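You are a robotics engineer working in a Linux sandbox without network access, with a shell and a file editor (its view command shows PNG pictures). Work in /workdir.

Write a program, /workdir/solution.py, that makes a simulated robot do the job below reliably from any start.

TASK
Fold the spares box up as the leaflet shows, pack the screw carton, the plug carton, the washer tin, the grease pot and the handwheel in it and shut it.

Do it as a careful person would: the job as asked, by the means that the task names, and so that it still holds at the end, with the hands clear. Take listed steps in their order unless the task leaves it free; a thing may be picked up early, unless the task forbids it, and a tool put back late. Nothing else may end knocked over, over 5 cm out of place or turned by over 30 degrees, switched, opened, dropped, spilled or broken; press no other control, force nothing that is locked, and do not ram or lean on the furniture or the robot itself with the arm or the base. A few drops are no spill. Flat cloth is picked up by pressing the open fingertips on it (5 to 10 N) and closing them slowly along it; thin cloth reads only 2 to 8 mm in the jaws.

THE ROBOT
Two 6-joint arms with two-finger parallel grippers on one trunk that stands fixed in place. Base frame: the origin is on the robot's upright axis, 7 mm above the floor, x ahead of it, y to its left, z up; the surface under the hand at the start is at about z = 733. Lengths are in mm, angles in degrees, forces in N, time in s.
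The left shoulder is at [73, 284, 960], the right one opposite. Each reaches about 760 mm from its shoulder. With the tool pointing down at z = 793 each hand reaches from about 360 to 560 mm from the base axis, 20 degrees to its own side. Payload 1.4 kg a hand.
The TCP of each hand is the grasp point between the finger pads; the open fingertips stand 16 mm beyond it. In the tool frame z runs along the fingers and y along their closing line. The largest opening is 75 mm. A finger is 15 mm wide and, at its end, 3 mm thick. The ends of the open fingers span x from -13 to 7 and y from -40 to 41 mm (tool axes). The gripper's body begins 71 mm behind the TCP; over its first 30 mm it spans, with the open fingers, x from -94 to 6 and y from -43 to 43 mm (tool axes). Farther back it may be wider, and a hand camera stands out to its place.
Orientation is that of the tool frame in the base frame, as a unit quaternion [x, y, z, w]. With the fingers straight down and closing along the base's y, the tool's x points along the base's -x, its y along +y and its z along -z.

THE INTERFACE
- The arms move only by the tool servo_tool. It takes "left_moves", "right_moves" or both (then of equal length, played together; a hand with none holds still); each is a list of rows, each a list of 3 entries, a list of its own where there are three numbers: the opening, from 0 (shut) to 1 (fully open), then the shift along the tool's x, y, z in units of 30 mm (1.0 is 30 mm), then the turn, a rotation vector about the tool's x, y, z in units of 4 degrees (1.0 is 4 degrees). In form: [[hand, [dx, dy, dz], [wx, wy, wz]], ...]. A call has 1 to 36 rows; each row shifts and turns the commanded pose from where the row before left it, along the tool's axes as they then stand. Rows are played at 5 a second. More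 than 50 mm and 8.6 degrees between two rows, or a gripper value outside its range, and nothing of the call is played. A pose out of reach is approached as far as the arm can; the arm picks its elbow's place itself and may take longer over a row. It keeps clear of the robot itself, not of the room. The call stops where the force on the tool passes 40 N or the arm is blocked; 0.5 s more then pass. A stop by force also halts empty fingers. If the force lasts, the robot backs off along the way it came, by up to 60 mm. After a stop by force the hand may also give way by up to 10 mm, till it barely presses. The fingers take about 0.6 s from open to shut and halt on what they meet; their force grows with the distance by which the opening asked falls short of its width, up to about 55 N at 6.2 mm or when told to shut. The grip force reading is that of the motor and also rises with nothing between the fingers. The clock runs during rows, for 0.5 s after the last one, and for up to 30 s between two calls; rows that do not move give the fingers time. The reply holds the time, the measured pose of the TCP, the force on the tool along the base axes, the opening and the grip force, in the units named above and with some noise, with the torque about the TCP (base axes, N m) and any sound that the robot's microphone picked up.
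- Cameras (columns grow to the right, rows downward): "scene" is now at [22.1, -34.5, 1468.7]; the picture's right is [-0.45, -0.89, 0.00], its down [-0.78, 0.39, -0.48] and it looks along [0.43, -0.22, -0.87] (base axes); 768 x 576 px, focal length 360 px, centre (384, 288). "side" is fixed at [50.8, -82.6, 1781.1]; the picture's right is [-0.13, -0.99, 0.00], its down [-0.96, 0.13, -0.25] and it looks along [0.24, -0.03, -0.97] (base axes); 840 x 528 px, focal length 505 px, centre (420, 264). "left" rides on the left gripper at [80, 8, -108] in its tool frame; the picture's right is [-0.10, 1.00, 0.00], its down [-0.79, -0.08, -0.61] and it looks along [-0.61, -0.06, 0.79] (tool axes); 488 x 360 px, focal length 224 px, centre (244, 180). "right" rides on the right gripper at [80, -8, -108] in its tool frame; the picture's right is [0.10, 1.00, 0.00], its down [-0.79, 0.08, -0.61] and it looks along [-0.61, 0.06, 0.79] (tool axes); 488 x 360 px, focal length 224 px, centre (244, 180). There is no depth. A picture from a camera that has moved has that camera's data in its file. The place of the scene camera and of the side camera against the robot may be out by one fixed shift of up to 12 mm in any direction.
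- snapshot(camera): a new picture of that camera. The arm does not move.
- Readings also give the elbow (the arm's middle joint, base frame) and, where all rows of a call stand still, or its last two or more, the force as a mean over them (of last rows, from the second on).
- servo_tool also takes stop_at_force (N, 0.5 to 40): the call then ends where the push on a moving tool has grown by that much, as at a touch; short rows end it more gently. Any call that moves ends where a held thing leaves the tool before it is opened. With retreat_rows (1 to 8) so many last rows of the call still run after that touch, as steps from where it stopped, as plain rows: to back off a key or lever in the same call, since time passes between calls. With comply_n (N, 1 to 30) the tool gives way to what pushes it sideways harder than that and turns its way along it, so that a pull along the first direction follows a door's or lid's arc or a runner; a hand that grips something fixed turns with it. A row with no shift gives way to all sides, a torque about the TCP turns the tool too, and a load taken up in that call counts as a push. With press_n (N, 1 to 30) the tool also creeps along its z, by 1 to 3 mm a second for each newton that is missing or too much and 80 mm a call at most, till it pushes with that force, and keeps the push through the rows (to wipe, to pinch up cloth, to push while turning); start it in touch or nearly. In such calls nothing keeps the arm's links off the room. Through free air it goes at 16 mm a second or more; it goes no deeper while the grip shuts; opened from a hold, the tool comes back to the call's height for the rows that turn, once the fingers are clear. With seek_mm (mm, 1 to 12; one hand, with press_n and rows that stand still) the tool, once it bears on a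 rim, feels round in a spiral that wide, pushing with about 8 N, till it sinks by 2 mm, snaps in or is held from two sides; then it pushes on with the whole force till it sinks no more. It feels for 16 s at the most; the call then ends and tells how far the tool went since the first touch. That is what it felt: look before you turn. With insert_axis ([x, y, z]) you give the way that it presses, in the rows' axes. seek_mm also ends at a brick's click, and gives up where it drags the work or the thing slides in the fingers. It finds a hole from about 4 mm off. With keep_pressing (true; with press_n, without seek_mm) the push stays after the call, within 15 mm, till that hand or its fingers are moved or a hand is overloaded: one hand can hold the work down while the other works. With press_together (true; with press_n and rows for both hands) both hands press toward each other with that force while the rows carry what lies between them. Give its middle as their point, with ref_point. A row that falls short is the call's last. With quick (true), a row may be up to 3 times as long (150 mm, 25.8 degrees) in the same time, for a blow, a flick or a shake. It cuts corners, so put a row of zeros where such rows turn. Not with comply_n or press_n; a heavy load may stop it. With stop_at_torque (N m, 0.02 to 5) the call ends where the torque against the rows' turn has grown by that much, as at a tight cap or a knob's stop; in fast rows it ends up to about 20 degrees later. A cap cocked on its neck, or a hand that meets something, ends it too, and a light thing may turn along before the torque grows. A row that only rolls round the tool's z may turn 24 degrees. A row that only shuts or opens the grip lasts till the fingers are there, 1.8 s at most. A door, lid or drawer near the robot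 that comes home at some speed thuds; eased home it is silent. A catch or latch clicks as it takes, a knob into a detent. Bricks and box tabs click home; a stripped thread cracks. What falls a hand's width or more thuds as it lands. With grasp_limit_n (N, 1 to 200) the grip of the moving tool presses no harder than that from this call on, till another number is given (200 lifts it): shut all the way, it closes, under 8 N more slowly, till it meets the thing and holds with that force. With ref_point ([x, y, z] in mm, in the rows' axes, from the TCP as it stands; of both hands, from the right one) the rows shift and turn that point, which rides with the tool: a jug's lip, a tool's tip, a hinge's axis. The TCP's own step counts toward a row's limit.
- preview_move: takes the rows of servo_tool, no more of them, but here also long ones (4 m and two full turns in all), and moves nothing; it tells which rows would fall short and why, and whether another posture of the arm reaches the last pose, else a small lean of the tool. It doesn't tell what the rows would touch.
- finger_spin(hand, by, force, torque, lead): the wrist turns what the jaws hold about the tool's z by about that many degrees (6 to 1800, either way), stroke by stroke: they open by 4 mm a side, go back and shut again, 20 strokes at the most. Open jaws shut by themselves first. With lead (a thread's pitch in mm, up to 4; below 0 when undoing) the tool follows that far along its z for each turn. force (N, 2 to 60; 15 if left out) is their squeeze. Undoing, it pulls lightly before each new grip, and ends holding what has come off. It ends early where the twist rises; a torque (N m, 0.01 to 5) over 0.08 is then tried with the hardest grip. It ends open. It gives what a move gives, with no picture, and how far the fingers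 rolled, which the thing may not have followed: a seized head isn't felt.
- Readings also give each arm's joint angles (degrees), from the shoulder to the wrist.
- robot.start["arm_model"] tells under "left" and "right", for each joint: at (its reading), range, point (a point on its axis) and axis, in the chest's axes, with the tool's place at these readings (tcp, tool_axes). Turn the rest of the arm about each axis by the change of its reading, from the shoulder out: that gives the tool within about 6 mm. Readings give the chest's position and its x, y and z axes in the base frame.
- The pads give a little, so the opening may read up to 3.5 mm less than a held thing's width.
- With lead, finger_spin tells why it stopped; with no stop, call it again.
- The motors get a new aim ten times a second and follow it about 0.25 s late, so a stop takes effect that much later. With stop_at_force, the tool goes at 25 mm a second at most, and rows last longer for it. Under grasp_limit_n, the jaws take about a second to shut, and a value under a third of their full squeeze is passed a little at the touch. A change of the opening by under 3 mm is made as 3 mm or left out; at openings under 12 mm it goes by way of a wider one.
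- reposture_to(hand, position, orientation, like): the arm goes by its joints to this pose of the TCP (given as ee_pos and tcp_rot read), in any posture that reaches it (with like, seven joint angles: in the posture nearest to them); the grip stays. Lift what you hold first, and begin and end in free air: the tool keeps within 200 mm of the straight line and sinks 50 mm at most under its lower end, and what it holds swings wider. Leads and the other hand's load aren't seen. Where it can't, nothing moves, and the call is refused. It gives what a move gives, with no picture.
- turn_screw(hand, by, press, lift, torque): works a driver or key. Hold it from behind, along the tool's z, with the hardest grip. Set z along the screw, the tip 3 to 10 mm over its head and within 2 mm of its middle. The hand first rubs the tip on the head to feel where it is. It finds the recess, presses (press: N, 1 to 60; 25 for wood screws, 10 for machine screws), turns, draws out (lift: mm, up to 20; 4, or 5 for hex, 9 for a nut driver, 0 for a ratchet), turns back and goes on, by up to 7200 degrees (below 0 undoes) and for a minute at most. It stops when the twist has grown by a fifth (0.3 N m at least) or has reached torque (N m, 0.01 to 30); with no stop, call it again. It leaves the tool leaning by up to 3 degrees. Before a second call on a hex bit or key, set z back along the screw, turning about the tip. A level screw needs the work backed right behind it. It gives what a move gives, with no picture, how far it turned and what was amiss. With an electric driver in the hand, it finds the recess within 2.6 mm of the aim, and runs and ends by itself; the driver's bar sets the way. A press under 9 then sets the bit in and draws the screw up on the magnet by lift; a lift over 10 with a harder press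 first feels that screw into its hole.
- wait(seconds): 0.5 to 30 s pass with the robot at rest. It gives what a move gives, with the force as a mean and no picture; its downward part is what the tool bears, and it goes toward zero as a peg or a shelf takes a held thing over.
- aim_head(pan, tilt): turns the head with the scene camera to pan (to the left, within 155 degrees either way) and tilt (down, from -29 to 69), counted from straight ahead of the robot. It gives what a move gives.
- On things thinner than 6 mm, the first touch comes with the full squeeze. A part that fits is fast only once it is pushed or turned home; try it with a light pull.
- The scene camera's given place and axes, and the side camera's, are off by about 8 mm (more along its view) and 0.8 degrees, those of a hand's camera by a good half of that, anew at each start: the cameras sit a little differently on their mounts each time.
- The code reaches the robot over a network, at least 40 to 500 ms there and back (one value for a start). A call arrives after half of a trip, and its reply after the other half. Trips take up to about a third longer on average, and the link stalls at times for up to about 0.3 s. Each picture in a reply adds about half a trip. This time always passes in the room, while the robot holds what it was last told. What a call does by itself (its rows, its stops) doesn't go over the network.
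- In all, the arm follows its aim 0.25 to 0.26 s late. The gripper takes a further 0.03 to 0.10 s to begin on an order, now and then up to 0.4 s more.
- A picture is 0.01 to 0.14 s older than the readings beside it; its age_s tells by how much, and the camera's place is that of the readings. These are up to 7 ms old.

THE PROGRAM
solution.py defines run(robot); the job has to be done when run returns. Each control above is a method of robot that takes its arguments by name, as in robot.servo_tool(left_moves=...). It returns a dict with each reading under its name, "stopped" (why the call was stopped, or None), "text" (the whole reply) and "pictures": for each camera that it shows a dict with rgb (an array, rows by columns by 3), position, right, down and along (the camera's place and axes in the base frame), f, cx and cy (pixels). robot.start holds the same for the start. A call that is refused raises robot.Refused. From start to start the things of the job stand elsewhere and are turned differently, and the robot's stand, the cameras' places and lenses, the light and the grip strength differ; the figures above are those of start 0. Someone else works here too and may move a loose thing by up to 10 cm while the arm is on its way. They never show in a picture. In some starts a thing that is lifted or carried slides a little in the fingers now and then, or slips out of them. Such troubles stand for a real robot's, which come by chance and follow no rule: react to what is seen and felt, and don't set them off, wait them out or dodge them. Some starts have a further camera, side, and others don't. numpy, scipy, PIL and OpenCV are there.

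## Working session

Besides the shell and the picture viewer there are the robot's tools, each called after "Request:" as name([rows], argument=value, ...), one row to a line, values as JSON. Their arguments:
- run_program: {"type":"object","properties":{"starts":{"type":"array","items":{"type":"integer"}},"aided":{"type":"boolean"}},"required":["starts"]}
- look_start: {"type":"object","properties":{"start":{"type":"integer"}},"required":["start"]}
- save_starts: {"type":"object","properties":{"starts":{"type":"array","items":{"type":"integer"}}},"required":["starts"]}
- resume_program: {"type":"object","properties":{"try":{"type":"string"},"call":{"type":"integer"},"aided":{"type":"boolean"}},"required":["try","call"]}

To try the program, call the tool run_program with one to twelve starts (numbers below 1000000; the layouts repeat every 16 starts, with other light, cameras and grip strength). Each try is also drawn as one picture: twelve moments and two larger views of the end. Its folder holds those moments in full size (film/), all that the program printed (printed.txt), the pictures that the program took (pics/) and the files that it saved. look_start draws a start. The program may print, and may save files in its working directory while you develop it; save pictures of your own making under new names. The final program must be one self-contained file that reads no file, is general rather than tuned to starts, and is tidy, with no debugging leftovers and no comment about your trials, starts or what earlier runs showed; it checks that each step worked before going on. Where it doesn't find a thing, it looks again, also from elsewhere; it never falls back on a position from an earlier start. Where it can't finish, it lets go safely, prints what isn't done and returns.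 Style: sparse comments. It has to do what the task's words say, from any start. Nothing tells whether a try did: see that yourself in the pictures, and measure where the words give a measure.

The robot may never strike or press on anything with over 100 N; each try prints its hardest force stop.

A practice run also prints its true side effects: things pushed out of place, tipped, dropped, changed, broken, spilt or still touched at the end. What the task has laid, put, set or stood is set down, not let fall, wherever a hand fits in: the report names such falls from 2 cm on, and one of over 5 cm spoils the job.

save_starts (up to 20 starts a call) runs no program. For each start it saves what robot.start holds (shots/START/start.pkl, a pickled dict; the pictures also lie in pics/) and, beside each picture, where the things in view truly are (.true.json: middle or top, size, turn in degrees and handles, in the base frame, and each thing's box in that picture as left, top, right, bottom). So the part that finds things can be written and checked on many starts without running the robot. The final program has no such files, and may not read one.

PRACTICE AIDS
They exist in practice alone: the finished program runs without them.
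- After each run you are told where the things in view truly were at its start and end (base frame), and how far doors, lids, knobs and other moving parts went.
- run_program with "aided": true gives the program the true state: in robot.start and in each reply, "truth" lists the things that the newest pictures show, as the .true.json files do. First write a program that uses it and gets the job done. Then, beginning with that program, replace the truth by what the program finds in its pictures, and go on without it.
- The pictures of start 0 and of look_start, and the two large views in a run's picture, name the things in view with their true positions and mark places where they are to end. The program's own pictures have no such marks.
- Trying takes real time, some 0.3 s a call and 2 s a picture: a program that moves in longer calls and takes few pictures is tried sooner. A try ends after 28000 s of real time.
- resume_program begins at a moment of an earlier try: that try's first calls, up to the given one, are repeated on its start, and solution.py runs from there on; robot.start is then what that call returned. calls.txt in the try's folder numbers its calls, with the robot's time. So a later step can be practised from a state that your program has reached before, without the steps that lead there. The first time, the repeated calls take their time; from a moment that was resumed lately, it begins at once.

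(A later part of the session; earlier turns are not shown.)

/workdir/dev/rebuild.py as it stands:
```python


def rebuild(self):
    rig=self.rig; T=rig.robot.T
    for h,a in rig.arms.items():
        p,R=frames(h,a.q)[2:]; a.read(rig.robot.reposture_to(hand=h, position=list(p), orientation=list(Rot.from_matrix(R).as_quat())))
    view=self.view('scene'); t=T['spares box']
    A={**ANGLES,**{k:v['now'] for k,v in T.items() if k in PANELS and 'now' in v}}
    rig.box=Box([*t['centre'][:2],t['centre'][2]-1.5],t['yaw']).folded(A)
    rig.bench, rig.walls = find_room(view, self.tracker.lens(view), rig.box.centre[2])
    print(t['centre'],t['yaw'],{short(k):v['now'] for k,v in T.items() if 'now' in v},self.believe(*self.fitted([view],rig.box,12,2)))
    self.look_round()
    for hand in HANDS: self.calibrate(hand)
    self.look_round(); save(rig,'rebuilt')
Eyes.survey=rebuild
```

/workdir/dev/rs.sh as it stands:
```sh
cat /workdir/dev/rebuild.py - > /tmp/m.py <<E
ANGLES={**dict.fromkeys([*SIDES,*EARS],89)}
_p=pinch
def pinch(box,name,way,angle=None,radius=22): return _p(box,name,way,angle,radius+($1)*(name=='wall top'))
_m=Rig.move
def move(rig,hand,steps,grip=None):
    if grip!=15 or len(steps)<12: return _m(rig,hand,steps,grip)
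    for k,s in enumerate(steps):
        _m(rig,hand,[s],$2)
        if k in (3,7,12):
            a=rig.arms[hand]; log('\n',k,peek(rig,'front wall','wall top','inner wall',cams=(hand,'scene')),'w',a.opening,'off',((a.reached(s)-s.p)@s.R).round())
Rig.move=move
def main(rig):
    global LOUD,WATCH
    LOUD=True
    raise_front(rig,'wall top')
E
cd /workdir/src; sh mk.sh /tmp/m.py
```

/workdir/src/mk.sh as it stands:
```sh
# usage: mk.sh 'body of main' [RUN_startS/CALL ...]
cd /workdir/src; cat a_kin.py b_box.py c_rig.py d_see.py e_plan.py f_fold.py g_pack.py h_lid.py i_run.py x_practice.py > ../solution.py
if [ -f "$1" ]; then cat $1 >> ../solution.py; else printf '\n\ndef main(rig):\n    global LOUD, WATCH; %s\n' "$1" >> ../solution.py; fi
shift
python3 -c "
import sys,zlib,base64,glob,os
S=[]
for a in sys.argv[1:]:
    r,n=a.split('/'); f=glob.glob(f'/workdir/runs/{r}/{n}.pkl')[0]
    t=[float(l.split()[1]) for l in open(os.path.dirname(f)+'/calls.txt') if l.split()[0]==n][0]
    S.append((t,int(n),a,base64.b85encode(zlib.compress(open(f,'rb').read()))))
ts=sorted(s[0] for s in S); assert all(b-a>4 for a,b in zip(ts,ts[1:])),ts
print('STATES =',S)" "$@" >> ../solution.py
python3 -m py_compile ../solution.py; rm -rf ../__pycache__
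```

Request:
resume_program(try="163_start101", call=495, aided=true)

```text
start 101: the program ran to its end; ended at 1381 s after 108 calls; force stops 0; side effects: none; picture: runs/167_start101/film.png
truly, at the start (base frame, mm): spares box middle [350.0, 201.0, 740.0], turned 80.0 degrees; screw carton middle [690.0, -38.0, 749.0], turned 133.0 degrees; spares box inside top [348.0, 201.0, 741.0], turned 80.0 degrees; plug carton middle [627.0, -151.0, 749.0], turned -113.0 degrees; washer tin middle [636.0, 151.0, 748.0], turned 66.0 degrees; grease pot middle [564.0, -89.0, 750.0], turned 107.0 degrees; handwheel middle [475.0, -52.0, 750.0], turned 88.0 degrees; spares box back wall middle [236.0, 221.0, 740.0], turned to -0.0 degrees (shut 90.0, open 0.0); spares box front wall middle [464.0, 181.0, 740.0], turned to -0.0 degrees (shut 90.0, open 0.0); spares box right side middle [372.0, 325.0, 740.0], turned to 0.0 degrees (shut 90.0, open 0.0); spares box left side middle [328.0, 77.0, 740.0], turned to 0.0 degrees (shut 90.0, open 0.0); spares box wall top middle [492.0, 176.0, 740.0], turned to -0.0 degrees (shut 90.0, open 0.0); spares box right back ear middle [258.0, 345.0, 740.0], turned to 0.0 degrees (shut 90.0, open 0.0); spares box left back ear middle [214.0, 97.0, 740.0], turned to 0.0 degrees (shut 90.0, open 0.0); leaflet middle [520.0, 396.0, 886.0], turned -45.0 degrees; spares box right front ear middle [488.0, 304.0, 740.0], turned to -0.0 degrees (shut 90.0, open 0.0)
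truly, at the end (base frame, mm): spares box middle [371.0, 80.0, 740.0], turned 18.0 degrees; screw carton middle [690.0, -38.0, 749.0], turned 133.0 degrees; spares box inside top [371.0, 82.0, 741.0], turned 18.0 degrees; plug carton middle [627.0, -151.0, 749.0], turned -113.0 degrees; washer tin middle [636.0, 151.0, 748.0], turned 66.0 degrees; grease pot middle [564.0, -89.0, 750.0], turned 107.0 degrees; handwheel middle [548.0, -153.0, 750.0], turned 95.0 degrees; spares box left back ear middle [275.0, 141.0, 763.0], turned to 91.0 degrees (shut 90.0, open 0.0); spares box back wall middle [336.0, 191.0, 740.0], turned to 0.0 degrees (shut 90.0, open 0.0); spares box right back ear middle [416.0, 186.0, 765.0], turned to 90.8 degrees (shut 90.0, open 0.0); spares box left side middle [276.0, 49.0, 764.0], turned to 91.9 degrees (shut 90.0, open 0.0); spares box right side middle [469.0, 111.0, 764.0], turned to 88.4 degrees (shut 90.0, open 0.0); spares box left front ear middle [330.0, -26.0, 763.0], turned to 89.4 degrees (shut 90.0, open 0.0); spares box lid middle [302.0, 296.0, 740.0], turned to -0.0 degrees (shut 90.0, open 0.0); spares box right front ear middle [468.0, 18.0, 765.0], turned to 89.9 degrees (shut 90.0, open 0.0); spares box front wall middle [406.0, -29.0, 749.0], turned to 21.0 degrees (shut 90.0, open 0.0)
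truly, parts that move: spares box back wall turns from 90 (shut) to 0 (open) degrees: -0 at the start, -0.3 to -0 on the way, 0 at the end; spares box front wall turns from 90 (shut) to 0 (open) degrees: -0 at the start, -0 to 79.5 on the way, 21 at the end; spares box right side turns from 90 (shut) to 0 (open) degrees: 0 at the start, 0 to 88.4 on the way, 88.4 at the end; spares box left side turns from 90 (shut) to 0 (open) degrees: 0 at the start, 0 to 91.9 on the way, 91.9 at the end; spares box wall top turns from 90 (shut) to 0 (open) degrees: -0 at the start, -0.3 to 99.1 on the way, 55.5 at the end; spares box right back ear turns from 90 (shut) to 0 (open) degrees: 0 at the start, 0 to 90.8 on the way, 90.8 at the end; spares box left back ear turns from 90 (shut) to 0 (open) degrees: 0 at the start, 0 to 91 on the way, 91 at the end; spares box right front ear turns from 90 (shut) to 0 (open) degrees: -0 at the start, -0 to 89.9 on the way, 89.9 at the end
[371.0, 80.0, 740.0] 18.0 {'l': 0.2, 'llw': 0.0, 'lf': -0.0, 'lbe': 91.0, 'bw': -0.3, 'rlw': 0.5, 'rbe': 90.8, 'ls': 91.9} 116
plan-31 r (20, 1, 20) 0,50 peak85,-2N 
 1 [78.5, -0.3, -0.3] w 2.7 off [-5.  4. -2.] 
 2 [62.9, 16.5, 4.6] w 3.8 off [-5. -0. -2.] 
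 3 [50.0, 34.9, 5.7] w 4.6 off [-6.  2. -3.] 
 4 [27.8, 65.5, 5.1] w 4.6 off [-4.  0.  0.] 
 6 [0.5, 98.5, 9.7] w 3.0 off [-6.  3. -4.] 
 7 [-0.0, 99.1, 9.8] w 3.0 off [-6.  3. -5.] 
 9 [49.3, 58.8, 1.3] w 2.7 off [-6. -0. -2.] 
 12 [21.0, 55.5, 1.3] w 35.7 off [ 2. -2.  1.]
```

```bash
sed -i 's/if k in (1,2,3,4,6,7,9,12)/if k in (3,7,12)/' /workdir/dev/rs.sh; sh /workdir/dev/rs.sh 5 15
```

```text
(no output)
```

Request:
resume_program(try="163_start101", call=495, aided=true)

```text
start 101: the program ran to its end; ended at 1378 s after 103 calls; force stops 0; side effects: none; picture: runs/168_start101/film.png
truly, at the start (base frame, mm): spares box middle [350.0, 201.0, 740.0], turned 80.0 degrees; screw carton middle [690.0, -38.0, 749.0], turned 133.0 degrees; spares box inside top [348.0, 201.0, 741.0], turned 80.0 degrees; plug carton middle [627.0, -151.0, 749.0], turned -113.0 degrees; washer tin middle [636.0, 151.0, 748.0], turned 66.0 degrees; grease pot middle [564.0, -89.0, 750.0], turned 107.0 degrees; handwheel middle [475.0, -52.0, 750.0], turned 88.0 degrees; spares box back wall middle [236.0, 221.0, 740.0], turned to -0.0 degrees (shut 90.0, open 0.0); spares box front wall middle [464.0, 181.0, 740.0], turned to -0.0 degrees (shut 90.0, open 0.0); spares box right side middle [372.0, 325.0, 740.0], turned to 0.0 degrees (shut 90.0, open 0.0); spares box left side middle [328.0, 77.0, 740.0], turned to 0.0 degrees (shut 90.0, open 0.0); spares box wall top middle [492.0, 176.0, 740.0], turned to -0.0 degrees (shut 90.0, open 0.0); spares box right back ear middle [258.0, 345.0, 740.0], turned to 0.0 degrees (shut 90.0, open 0.0); spares box left back ear middle [214.0, 97.0, 740.0], turned to 0.0 degrees (shut 90.0, open 0.0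); leaflet middle [520.0, 396.0, 886.0], turned -45.0 degrees; spares box right front ear middle [488.0, 304.0, 740.0], turned to -0.0 degrees (shut 90.0, open 0.0)
truly, at the end (base frame, mm): spares box middle [373.0, 79.0, 740.0], turned 18.0 degrees; screw carton middle [690.0, -38.0, 749.0], turned 133.0 degrees; spares box inside top [372.0, 80.0, 741.0], turned 18.0 degrees; plug carton middle [627.0, -151.0, 749.0], turned -113.0 degrees; washer tin middle [636.0, 151.0, 748.0], turned 66.0 degrees; grease pot middle [564.0, -89.0, 750.0], turned 107.0 degrees; handwheel middle [548.0, -153.0, 750.0], turned 95.0 degrees; spares box left back ear middle [276.0, 140.0, 763.0], turned to 91.0 degrees (shut 90.0, open 0.0); spares box back wall middle [337.0, 189.0, 740.0], turned to -0.0 degrees (shut 90.0, open 0.0); spares box right back ear middle [417.0, 185.0, 765.0], turned to 90.8 degrees (shut 90.0, open 0.0); spares box left side middle [277.0, 48.0, 764.0], turned to 91.9 degrees (shut 90.0, open 0.0); spares box right side middle [470.0, 110.0, 764.0], turned to 88.4 degrees (shut 90.0, open 0.0); spares box left front ear middle [332.0, -27.0, 763.0], turned to 89.4 degrees (shut 90.0, open 0.0); spares box lid middle [303.0, 295.0, 740.0], turned to -0.0 degrees (shut 90.0, open 0.0); spares box right front ear middle [469.0, 17.0, 765.0], turned to 89.9 degrees (shut 90.0, open 0.0); spares box front wall middle [408.0, -30.0, 749.0], turned to 22.6 degrees (shut 90.0, open 0.0)
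truly, parts that move: spares box back wall turns from 90 (shut) to 0 (open) degrees: -0 at the start, -0.3 to -0 on the way, -0 at the end; spares box front wall turns from 90 (shut) to 0 (open) degrees: -0 at the start, -0 to 78.9 on the way, 22.6 at the end; spares box right side turns from 90 (shut) to 0 (open) degrees: 0 at the start, 0 to 88.4 on the way, 88.4 at the end; spares box left side turns from 90 (shut) to 0 (open) degrees: 0 at the start, 0 to 91.9 on the way, 91.9 at the end; spares box wall top turns from 90 (shut) to 0 (open) degrees: -0 at the start, -0.1 to 99.4 on the way, 54.7 at the end; spares box right back ear turns from 90 (shut) to 0 (open) degrees: 0 at the start, 0 to 90.8 on the way, 90.8 at the end; spares box left back ear turns from 90 (shut) to 0 (open) degrees: 0 at the start, 0 to 91 on the way, 91 at the end; spares box right front ear turns from 90 (shut) to 0 (open) degrees: -0 at the start, -0 to 89.9 on the way, 89.9 at the end
[371.0, 80.0, 740.0] 18.0 {'l': 0.2, 'llw': 0.0, 'lf': -0.0, 'lbe': 91.0, 'bw': -0.3, 'rlw': 0.5, 'rbe': 90.8, 'ls': 91.9} 116
plan-24 r (20, 1, 20) -0,50 peak84,-2N 
 3 [47.9, 29.9, 12.5] w 2.7 off [ 0. -2.  3.] 
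 7 [-0.0, 99.4, 9.9] w 2.7 off [-0.  2.  2.] 
 12 [22.7, 54.7, 1.1] w 36.5 off [ 3. -2.  2.]
```

```bash
sh /workdir/dev/rs.sh -15 15
```

```text
(no output)
```

Request:
resume_program(try="163_start101", call=495, aided=true)

```text
start 101: the program ran to its end; ended at 1379 s after 103 calls; force stops 0; side effects: none; picture: runs/169_start101/film.png
truly, at the start (base frame, mm): spares box middle [350.0, 201.0, 740.0], turned 80.0 degrees; screw carton middle [690.0, -38.0, 749.0], turned 133.0 degrees; spares box inside top [348.0, 201.0, 741.0], turned 80.0 degrees; plug carton middle [627.0, -151.0, 749.0], turned -113.0 degrees; washer tin middle [636.0, 151.0, 748.0], turned 66.0 degrees; grease pot middle [564.0, -89.0, 750.0], turned 107.0 degrees; handwheel middle [475.0, -52.0, 750.0], turned 88.0 degrees; spares box back wall middle [236.0, 221.0, 740.0], turned to -0.0 degrees (shut 90.0, open 0.0); spares box front wall middle [464.0, 181.0, 740.0], turned to -0.0 degrees (shut 90.0, open 0.0); spares box right side middle [372.0, 325.0, 740.0], turned to 0.0 degrees (shut 90.0, open 0.0); spares box left side middle [328.0, 77.0, 740.0], turned to 0.0 degrees (shut 90.0, open 0.0); spares box wall top middle [492.0, 176.0, 740.0], turned to -0.0 degrees (shut 90.0, open 0.0); spares box right back ear middle [258.0, 345.0, 740.0], turned to 0.0 degrees (shut 90.0, open 0.0); spares box left back ear middle [214.0, 97.0, 740.0], turned to 0.0 degrees (shut 90.0, open 0.0); leaflet middle [520.0, 396.0, 886.0], turned -45.0 degrees; spares box right front ear middle [488.0, 304.0, 740.0], turned to -0.0 degrees (shut 90.0, open 0.0)
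truly, at the end (base frame, mm): spares box middle [371.0, 80.0, 740.0], turned 18.0 degrees; screw carton middle [690.0, -38.0, 749.0], turned 133.0 degrees; spares box inside top [371.0, 82.0, 741.0], turned 18.0 degrees; plug carton middle [627.0, -151.0, 749.0], turned -113.0 degrees; washer tin middle [636.0, 151.0, 748.0], turned 66.0 degrees; grease pot middle [564.0, -89.0, 750.0], turned 107.0 degrees; handwheel middle [548.0, -153.0, 750.0], turned 95.0 degrees; spares box left back ear middle [275.0, 141.0, 763.0], turned to 91.0 degrees (shut 90.0, open 0.0); spares box back wall middle [336.0, 191.0, 740.0], turned to 0.0 degrees (shut 90.0, open 0.0); spares box right back ear middle [416.0, 186.0, 765.0], turned to 90.8 degrees (shut 90.0, open 0.0); spares box left side middle [276.0, 49.0, 764.0], turned to 91.9 degrees (shut 90.0, open 0.0); spares box right side middle [469.0, 111.0, 764.0], turned to 88.4 degrees (shut 90.0, open 0.0); spares box left front ear middle [330.0, -26.0, 763.0], turned to 89.4 degrees (shut 90.0, open 0.0); spares box lid middle [302.0, 296.0, 740.0], turned to -0.0 degrees (shut 90.0, open 0.0); spares box right front ear middle [468.0, 18.0, 765.0], turned to 89.9 degrees (shut 90.0, open 0.0); spares box front wall middle [407.0, -30.0, 746.0], turned to 14.4 degrees (shut 90.0, open 0.0)
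truly, parts that move: spares box back wall turns from 90 (shut) to 0 (open) degrees: -0 at the start, -0.3 to -0 on the way, 0 at the end; spares box front wall turns from 90 (shut) to 0 (open) degrees: -0 at the start, -0.1 to 76.9 on the way, 14.4 at the end; spares box right side turns from 90 (shut) to 0 (open) degrees: 0 at the start, 0 to 88.4 on the way, 88.4 at the end; spares box left side turns from 90 (shut) to 0 (open) degrees: 0 at the start, 0 to 91.9 on the way, 91.9 at the end; spares box wall top turns from 90 (shut) to 0 (open) degrees: -0 at the start, -0.1 to 100 on the way, 55.6 at the end; spares box right back ear turns from 90 (shut) to 0 (open) degrees: 0 at the start, 0 to 90.8 on the way, 90.8 at the end; spares box left back ear turns from 90 (shut) to 0 (open) degrees: 0 at the start, 0 to 91 on the way, 91 at the end; spares box right front ear turns from 90 (shut) to 0 (open) degrees: -0 at the start, -0 to 89.9 on the way, 89.9 at the end
[371.0, 80.0, 740.0] 18.0 {'l': 0.2, 'llw': 0.0, 'lf': -0.0, 'lbe': 91.0, 'bw': -0.3, 'rlw': 0.5, 'rbe': 90.8, 'ls': 91.9} 116
plan-34 r (20, 1, 20) 0,50 peak84,-2N 
 3 [59.0, 22.6, 5.6] w 6.1 off [ -8.  12. -10.] 
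 7 [-0.1, 100.0, 8.9] w 2.7 off [ -9.   4. -11.] 
 12 [14.4, 55.6, 1.4] w 35.7 off [ 2. -2.  1.]
```

```bash
cd /workdir && python3 src/final.py && cmp solution.py src/old/r163/solution.py && echo SAME; wc solution.py; ls; cat src/final.py
```

```text
undefined set() unused set() set()
unused in shut_lid {'name'}
unused in scores {'top', 'lens', 'turn'}
2143 lines; longest 152
SAME
  2143  13825 108170 solution.py
dev
exp
pics
runs
shots
solution.py
src
start0
v
"""Builds /workdir/solution.py without the practice logging."""
import ast, builtins, re, sys
src = ''.join(open(f'/workdir/src/{f}.py').read() for f in ('a_kin', 'b_box', 'c_rig', 'd_see', 'e_plan', 'f_fold', 'g_pack', 'h_lid', 'i_run'))
drop = set()
for n in ast.walk(ast.parse(src)):
    if isinstance(n, ast.Expr) and isinstance(n.value, ast.Call) and isinstance(n.value.func, ast.Name) and re.match(r'log(_|$)|save$', n.value.func.id):
        drop |= set(range(n.lineno - 1, n.end_lineno))
out = ''.join(l for k, l in enumerate(src.splitlines(True)) if k not in drop)
tree = ast.parse(out)
loaded = {n.id for n in ast.walk(tree) if isinstance(n, ast.Name) and isinstance(n.ctx, ast.Load)}
attrs = {n.attr for n in ast.walk(tree) if isinstance(n, ast.Attribute) and isinstance(n.ctx, ast.Load)}
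stored = {n.id for n in ast.walk(tree) if isinstance(n, ast.Name) and isinstance(n.ctx, ast.Store)}
stored |= {n.name for n in ast.walk(tree) if isinstance(n, (ast.FunctionDef, ast.ClassDef, ast.ExceptHandler))} | {n.arg for n in ast.walk(tree) if isinstance(n, ast.arg)}
stored |= {n.asname or n.name for n in ast.walk(tree) if isinstance(n, ast.alias)}
print('undefined', loaded - stored - set(dir(builtins)), 'unused', stored - loaded - attrs - {None, '_', '__init__', 'run'},
      {n.attr for n in ast.walk(tree) if isinstance(n, ast.Attribute) and isinstance(n.ctx, ast.Store)} - attrs)
for f in ast.walk(tree):
    if isinstance(f, ast.FunctionDef):
        un = {n.id for n in ast.walk(f) if isinstance(n, ast.Name) and isinstance(n.ctx, ast.Store)} | {a.arg for a in f.args.args}
        un -= {n.id for n in ast.walk(f) if isinstance(n, ast.Name) and isinstance(n.ctx, ast.Load)} | {'_', 'self'}
        if un: print('unused in', f.name, un)
print(len(out.splitlines()), 'lines; longest', max(map(len, out.splitlines())))
open(sys.argv[1] if sys.argv[1:] else '/workdir/solution.py', 'w').write(out)
```

```bash
cd /workdir && rm -rf __pycache__ && grep -n -E "open\(|pickle|imread|imwrite|\.save\(|np\.load|truth|import " solution.py; echo ---; grep -n "#" solution.py | cut -c1-190; echo ---; grep -n "print(" solution.py | cut -c1-190
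```

```text
2:import re
3:from contextlib import contextmanager, suppress
4:from copy import copy, deepcopy
5:from functools import cache, partial
6:from itertools import product
8:import cv2
9:import numpy as np
10:from scipy.ndimage import map_coordinates
11:from scipy.optimize import least_squares
12:from scipy.sparse.csgraph import dijkstra
13:from scipy.spatial.transform import Rotation as Rot
---
20:# ---------------------------------------------------------------- kinematics
109:# Balls (x, y, z, radius) in the tool frame that cover a finger, and the gripper with its camera.
166:# ---------------------------------------------------------------- the box
272:# ---------------------------------------------------------------- moving the arms
280:# The robot keeps the other arm farther from an elbow than its true shape calls for.
438:                # The next rows count from where a stop has left the hand, or from the row that fell short.
657:# ---------------------------------------------------------------- seeing
1203:                # A flat view tells little about the distance.
1255:# ---------------------------------------------------------------- setting the box where the hands can work on it
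1438:    # A lid that hangs over the bench's edge sags, and catches on it on the way back.
1527:# ---------------------------------------------------------------- folding
1535:# The panels that are turned up from the bench: their span, the force that this takes, the angle to rest at,
1536:# and where to work on them and to hold the card down.
1681:        # Pinched flat, it springs back to square; a wall would jam under an ear that stands out.
1827:# ---------------------------------------------------------------- packing
1886:        # Pressed behind its middle, it doesn't tip forward.
2004:# ---------------------------------------------------------------- the lid
2006:# For the lid's two creases: the angle to bend each to, the angles to leave them at, and where to hold the box down.
2116:# ---------------------------------------------------------------- the job
---
1803:            print(f"The {names[-1]} is not folded yet: {failure}")
1993:            print(f"The {name} is not packed yet: {failure}")
2140:            print(f"Stopped: {failure}. Still to do:", "; ".join(what for what, *_ in JOB[done:]))
2143:    print("The box is folded, packed and shut.")
```

```bash
cd /workdir && grep -n '"""' solution.py | cut -c1-200; echo ---; cat src/i_run.py; ls runs/163* | head -40
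```

```text
1:"""Folds the spares box, packs the five spares in it and shuts it. Lengths in mm, angles in degrees."""
17:    """A step could not be done."""
60:    """The tool down and turned by yaw, its fingers then swung toward a bearing."""
65:    """Joint angles for poses of the TCP. Where the arm is too short, the elbow's is out of range, or is kept to a limit."""
84:    """Points on the six joint axes, the axes, and the pose of the TCP."""
101:    """How far the links' weight bends the arm beyond its readings."""
119:    """Centres and radii of the balls that cover an arm in each posture; the first PADS are the fingers' ends."""
142:    """Each ball's gap to the nearest block, as far as it is under 80."""
155:    """The gap between two arms for each pair of their postures."""
172:    """For each panel: its parent, a point of its crease, the way out from the parent and its outline when flat."""
207:    """These panels and all that hang on them."""
216:    """The place of the box and the angles of its creases. Its x points to the right side, its y to the back."""
238:        """Where points get to if they go with this box to the place of the other."""
242:        """Shift and turn that take a panel from the flat drawing to where it is."""
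251:        """A crease's middle and axes: x out of the parent panel, y along the crease, z to the inside of the box."""
286:    """A waypoint: the tool's point `at` comes to p, turned as R, and pushes there with the force `push`."""
299:    """One way for a hand to do something, given by its key steps.
301:    It makes the first `alone` of them before the other hand comes, and presses no nearer than `inland` to the bench's edge."""
310:    """How an arm differs from its drawing: in its joints' zeros and play, at its shoulder and at its tool."""
336:    """One arm: its readings and what it has been told."""
361:        """Where a step's point truly is: under a push the hand also bends in a way that isn't read."""
369:        """How far the soft joints must be told beyond q to push with this force."""
375:        """The joint angles to be told, the opening and the push, for each fifth of a second."""
399:    """Both arms and what stands round them."""
411:        """What is packed goes with the box."""
447:        """A hand that holds the box down meanwhile leans against this one's push."""
456:        """Makes the steps one by one, pushing harder while the hand lags, unless it is stuck so far above one."""
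470:        """The bench and what is on it, as blocks."""
478:        """The room that is left in each posture beyond what is needed, and its balls, as told and as they truly lie.
480:        The fingers' ends may touch the things that are named."""
495:        """How far points lie from the bench's near edge."""
500:        """The room to spare between postures of one arm and the other arm as it stands."""
506:        """Those of the options, each of as many steps, that can be carried out: the best first.
508:        If the box that is given lies elsewhere than the true one, they are moved along with it."""
533:        """The best of the rated options for a hand that works and one that holds against it, and their merit."""
554:        """Joint angles along a free way to the goal that gives the things such a berth, or None."""
625:        """Parks the other arm clear of these steps."""
630:        """Eases the hands off whatever they touch, the one that holds last, and takes them away."""
645:    """The room between each posture a of one arm and each series of postures b of the other.
647:    It is the least of that as they are told, as they lie, and if the first slips to where it is told."""
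665:    """Points along the edges of each panel, the way out of the panel there, and whether that edge is a cut one."""
682:    """The rim's points in the room, with the ways out and the panels' normals."""
700:        """The pixels of points on edges, and the edges' normals in the picture."""
715:    """A picture with its colours sorted. The bench, told from the grey of the robot below, gives the camera's colour cast."""
738:        """The errors are the camera's turn, that of its focal length in percent, and those of what carries it."""
756:        """The share of bare bench where the box should be."""
769:        """How well the picture bears out the faces and edges of these panels, and the row of flutes in the cut ones."""
787:        """Which of the rim's points lie on the box's outline, with their pixels and normals."""
799:        """How far along each normal the card ends; nan where it doesn't."""
811:    """How far a hand's camera sits from its nominal place, from the outline of the open fingers."""
836:    """A Kalman filter over the box's place and angles and the errors of the cameras and arms."""
870:        """What is known of the joints' play fades as the arm moves."""
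880:        """Fits the box's outline to a picture. Returns how many points of it agree."""
915:    """A picture redrawn from above, as if all of it lay at one height."""
943:    """The likeliest places for a box that is folded like this one."""
956:    """The bench, and the walls and the leaflet that stand at it, as blocks."""
979:    """A thing to be packed. It shows its colour down to some depth below its top."""
990:        """Its foot and yaw once the box has been moved."""
1003:        """For each yaw, how well it fits at each point of the plan."""
1012:        """Looks for it on a square round a point of what it stands on. Returns its foot and yaw, or None."""
1023:    """It is known by the brass bush in its black hub, and held by that hub, given by its width and the height of its foot."""
1050:    """Keeps the rig's knowledge of the box, the spares and its own arms up to date."""
1072:        """What the tracker would make of these pictures, starting from this box, and how many points then agree."""
1094:        """Finds the box again, which has most likely moved no further than this. Returns how far it has."""
1105:        """Finds out which of these sets of angles the box has. Returns whether all the pictures bear that out."""
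1134:        """Gauges from three sides: with the arms out of the way, and then with each hand in turn."""
1182:        """Finds these spares again; one that isn't seen anywhere is taken to be hidden where it was."""
1196:        """Looks for a spare on a square round its last place, or on all of the bench."""
1228:        """Free postures from which a hand's camera sees one of these points."""
1261:    """A crease, and steps for an open hand that reaches across it. A positive roll turns it the way the card folds.
1263:    The way is the hand's place along the crease, which way round it is and how it leans along the crease."""
1281:        """The pad of the outer (1) or the inner (-1) finger at p, so far from its end."""
1289:    """Options for both hands, from a function that gives the key steps for a way of reaching across a crease."""
1295:    """The point of the shut fingertips that touches a level surface first."""
1300:    """The fingers shut on a standing panel."""
1306:    """The ways to hold the card down with shut fingers, and what they may touch."""
1318:    """The ways to hold the box by one of its standing sides."""
1328:    """The ways to set the open fingertips on the base."""
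1356:    """Gets one hand to hold the box and the other to where its work begins; gives that hand and its way."""
1369:    """The best grip for sliding the box toward a goal, and how far that gets it. Only a grip on a side can turn it."""
1402:    """How far the box stays from the walls and the robot in each pose, given as x, y, z and yaw."""
1411:    """The poses in which the box can go through these sets of angles."""
1418:    """The poses on the bench in which the box has room, turned by so much at the most."""
1427:    """Those of the poses to which the box can be slid in a straight line."""
1436:    """What it costs to slide the box to each of these poses, with all that is in the way."""
1447:    """How far points of the bench are from the box in these poses."""
1453:    """Tries the goals, each time the one that may be the best for all that is known."""
1466:    """Where to slide the box, and what that promises. If no good place lies in a straight line, it is a stop on the way to one."""
1482:    """When the spares are to be packed, the fingers need room between them and the box."""
1488:    """A lid that fails to shut pushes the box on and stays half up. There should then still be a grip to slide it back by."""
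1496:    """The best options for working and for holding, were the box to lie like this one, and their merit."""
1508:    """Slides the box, if need be, to where one of the ways can be carried out with room to spare, and returns the best."""
1547:    """Where a crease comes to rest that has been bent this far."""
1552:    """How far the front wall's upper half is bent over."""
1557:    """Takes a finger round a crease, pushing harder while it lags, and perhaps back. Returns how far the card was bent."""
1579:    """The outer finger gets under a panel's edge and lifts it.
1582:    just far enough for that other corner to be turned in under it."""
1598:    """The outer finger comes down beside a raised panel and takes it on round its crease."""
1627:    """Lifts a panel off the bench, and bends it so far over that it springs back to its angle."""
1648:    """The inner finger takes an ear round while the outer one stays behind the side, which it sets upright in the end."""
1687:    """Friction in a well bent crease keeps a panel at the angle to which the fingers turn it."""
1700:    """Lifts the front wall by its far edge, takes its upper half between the fingers and bends it over against the lower one."""
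1730:    """The inner finger on the inner wall, and perhaps the outer one behind the front wall."""
1740:    """Rolls the inner wall down over the ears, easing off once so that they spring back, and pinches it till its tabs click home."""
1778:    """The sets of angles that a panel, and those that fold with it, may have."""
1794:    """Works on creases until they are seen to rest at this angle or more, taken together."""
1820:    """A back ear that has been knocked outward would jam the back wall."""
1834:    """The ways to set the open fingers round a spare, each with the yaw and the width that it then has in them."""
1848:    """The ways to lift a spare to one of these places, the best first."""
1866:    """The ways to set the shut fingertips on top of a spare. Their edges on the camera's side have too little grip."""
1877:    """The ways to slide a spare nearer to the robot and away from what is round it, the best first."""
1901:    """Returns whether the spare stayed in the fingers all the way. If the arm is stopped, the spare is put back."""
1921:    """Gets a spare to one of these places, sliding it nearer first if it can't be lifted from where it is."""
1949:    """Sets the spares that would be in the way of the box aside, toward the bench's end."""
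1969:    """The free slots for a spare in the box or, if others have strayed onto them, any free spots there."""
2014:    """The box with its lid so far from flat."""
2024:    """Pulls the lid up by its flap till a crease has given, and lowers it to where it rests."""
2049:    """The rear fingertip on the lid, while the front one hangs before the flap."""
2069:    """The front finger takes the flap past the inner wall and rolls up out of the way; the rear one presses the lid home."""
2077:    """The ways for shut fingers to push the back wall upright, so that the wings clear the ears, and to keep the box from sliding."""
---


# ---------------------------------------------------------------- the job

JOB = [
    ("find the things", lambda rig: rig.eyes.survey()),
    ("fold the sides up", fold_sides),
    *((f"turn the {ear} in", fold, turn_in, 80, ear) for ear in EARS),
    ("raise the front wall", fold, raise_front, 40, "wall top", "inner wall"),
    ("lock the front wall", fold, lock_front, 165, "wall top", "inner wall"),
    ("check the back ears", check_ears),
    ("pack the spares", pack_all),
    ("fold the lid flap", fold, turn_up, 58, "lid flap"),
    *((f"fold the {wing}", fold, turn_up, 85, wing) for wing in WINGS),
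    ("crease the lid", fold, hoist, 5, "lid"),
    ("raise the back wall", fold, hoist, 24, "back wall", "lid"),
    ("shut the lid", fold, shut_lid, 177, "back wall", "lid"),
]


def run(robot):
    rig = Rig(robot)
    for done, (_, step, *details) in enumerate(JOB):
        try:
            step(rig, *details)
        except Exception as failure:
            print(f"Stopped: {failure}. Still to do:", "; ".join(what for what, *_ in JOB[done:]))
            rig.let_go()
            return
    print("The box is folded, packed and shut.")
runs/163_start101:
calls.txt
film
film.png
pics
printed.txt
solution.py

runs/163_start102:
calls.txt
film
film.png
pics
printed.txt
solution.py

runs/163_start103:
calls.txt
film
film.png
pics
printed.txt
solution.py

runs/163_start104:
calls.txt
film
film.png
pics
printed.txt
solution.py

runs/163_start105:
calls.txt
film
film.png
pics
printed.txt
solution.py
```

```bash
cd /workdir && for s in 90 93 94 95 96 97 98 101 102 103 104 105; do d=$(ls -d runs/163_start$s runs/163_start0$s 2>/dev/null | head -1); cmp -s $d/solution.py solution.py && echo "== $s (same file)" || echo "== $s DIFFERENT"; cut -c1-200 $d/printed.txt; done; ls -d runs/16[4-9]*; python3 -B -c "import solution; print(solution.run)"; ls
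```

```text
== 90 (same file)
The box is folded, packed and shut.
== 93 (same file)
The left side is not folded yet: the finger slipped off the card
The left side is not folded yet: an arm has met something
The left back ear is not folded yet: the plug carton could not be moved
The inner wall is not folded yet: the box has moved
The inner wall is not folded yet: the hands cannot get at the box
The inner wall is not folded yet: the box has moved
The inner wall is not folded yet: the hands cannot get at the box
The lid flap is not folded yet: an arm fell short
The lid flap is not folded yet: the finger slipped off the card
The box is folded, packed and shut.
== 94 (same file)
The inner wall is not folded yet: an arm has met something
The box is folded, packed and shut.
== 95 (same file)
The right front ear is not folded yet: the finger slipped off the card
The right lid wing is not folded yet: the finger slipped off the card
The right lid wing is not folded yet: the finger slipped off the card
The box is folded, packed and shut.
== 96 (same file)
The left side is not folded yet: the finger slipped off the card
The box is folded, packed and shut.
== 97 (same file)
The left back ear is not folded yet: the finger slipped off the card
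The right lid wing is not folded yet: the finger slipped off the card
The right lid wing is not folded yet: the finger slipped off the card
The box is folded, packed and shut.
== 98 (same file)
The right front ear is not folded yet: the finger slipped off the card
The left lid wing is not folded yet: the finger slipped off the card
The box is folded, packed and shut.
== 101 (same file)
The left front ear is not folded yet: the finger slipped off the card
The inner wall is not folded yet: something is in the fingers' way
The inner wall is not folded yet: something is in the fingers' way
The inner wall is not folded yet: something is in the fingers' way
The inner wall is not folded yet: something is in the fingers' way
The inner wall is not folded yet: something is in the fingers' way
The inner wall is not folded yet: something is in the fingers' way
Stopped: the inner wall could not be folded. Still to do: lock the front wall; check the back ears; pack the spares; fold the lid flap; fold the right lid wing; fold the left lid wing; crease the lid;
== 102 (same file)
The box is folded, packed and shut.
== 103 (same file)
The left side is not folded yet: the finger slipped off the card
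The inner wall is not folded yet: an arm has met something
The box is folded, packed and shut.
== 104 (same file)
The left side is not folded yet: an arm fell short
The left side is not folded yet: the finger slipped off the card
The left side is not folded yet: the finger slipped off the card
The right front ear is not folded yet: the finger slipped off the card
The box is folded, packed and shut.
== 105 (same file)
The right side is not folded yet: the finger slipped off the card
The right side is not folded yet: an arm fell short
The box is folded, packed and shut.
runs/164_start101
runs/165_start101
runs/166_start101
runs/167_start101
runs/168_start101
runs/169_start101
<function run at 0x7f0d5dad6de0>
dev
exp
pics
runs
shots
solution.py
src
start0
v
```

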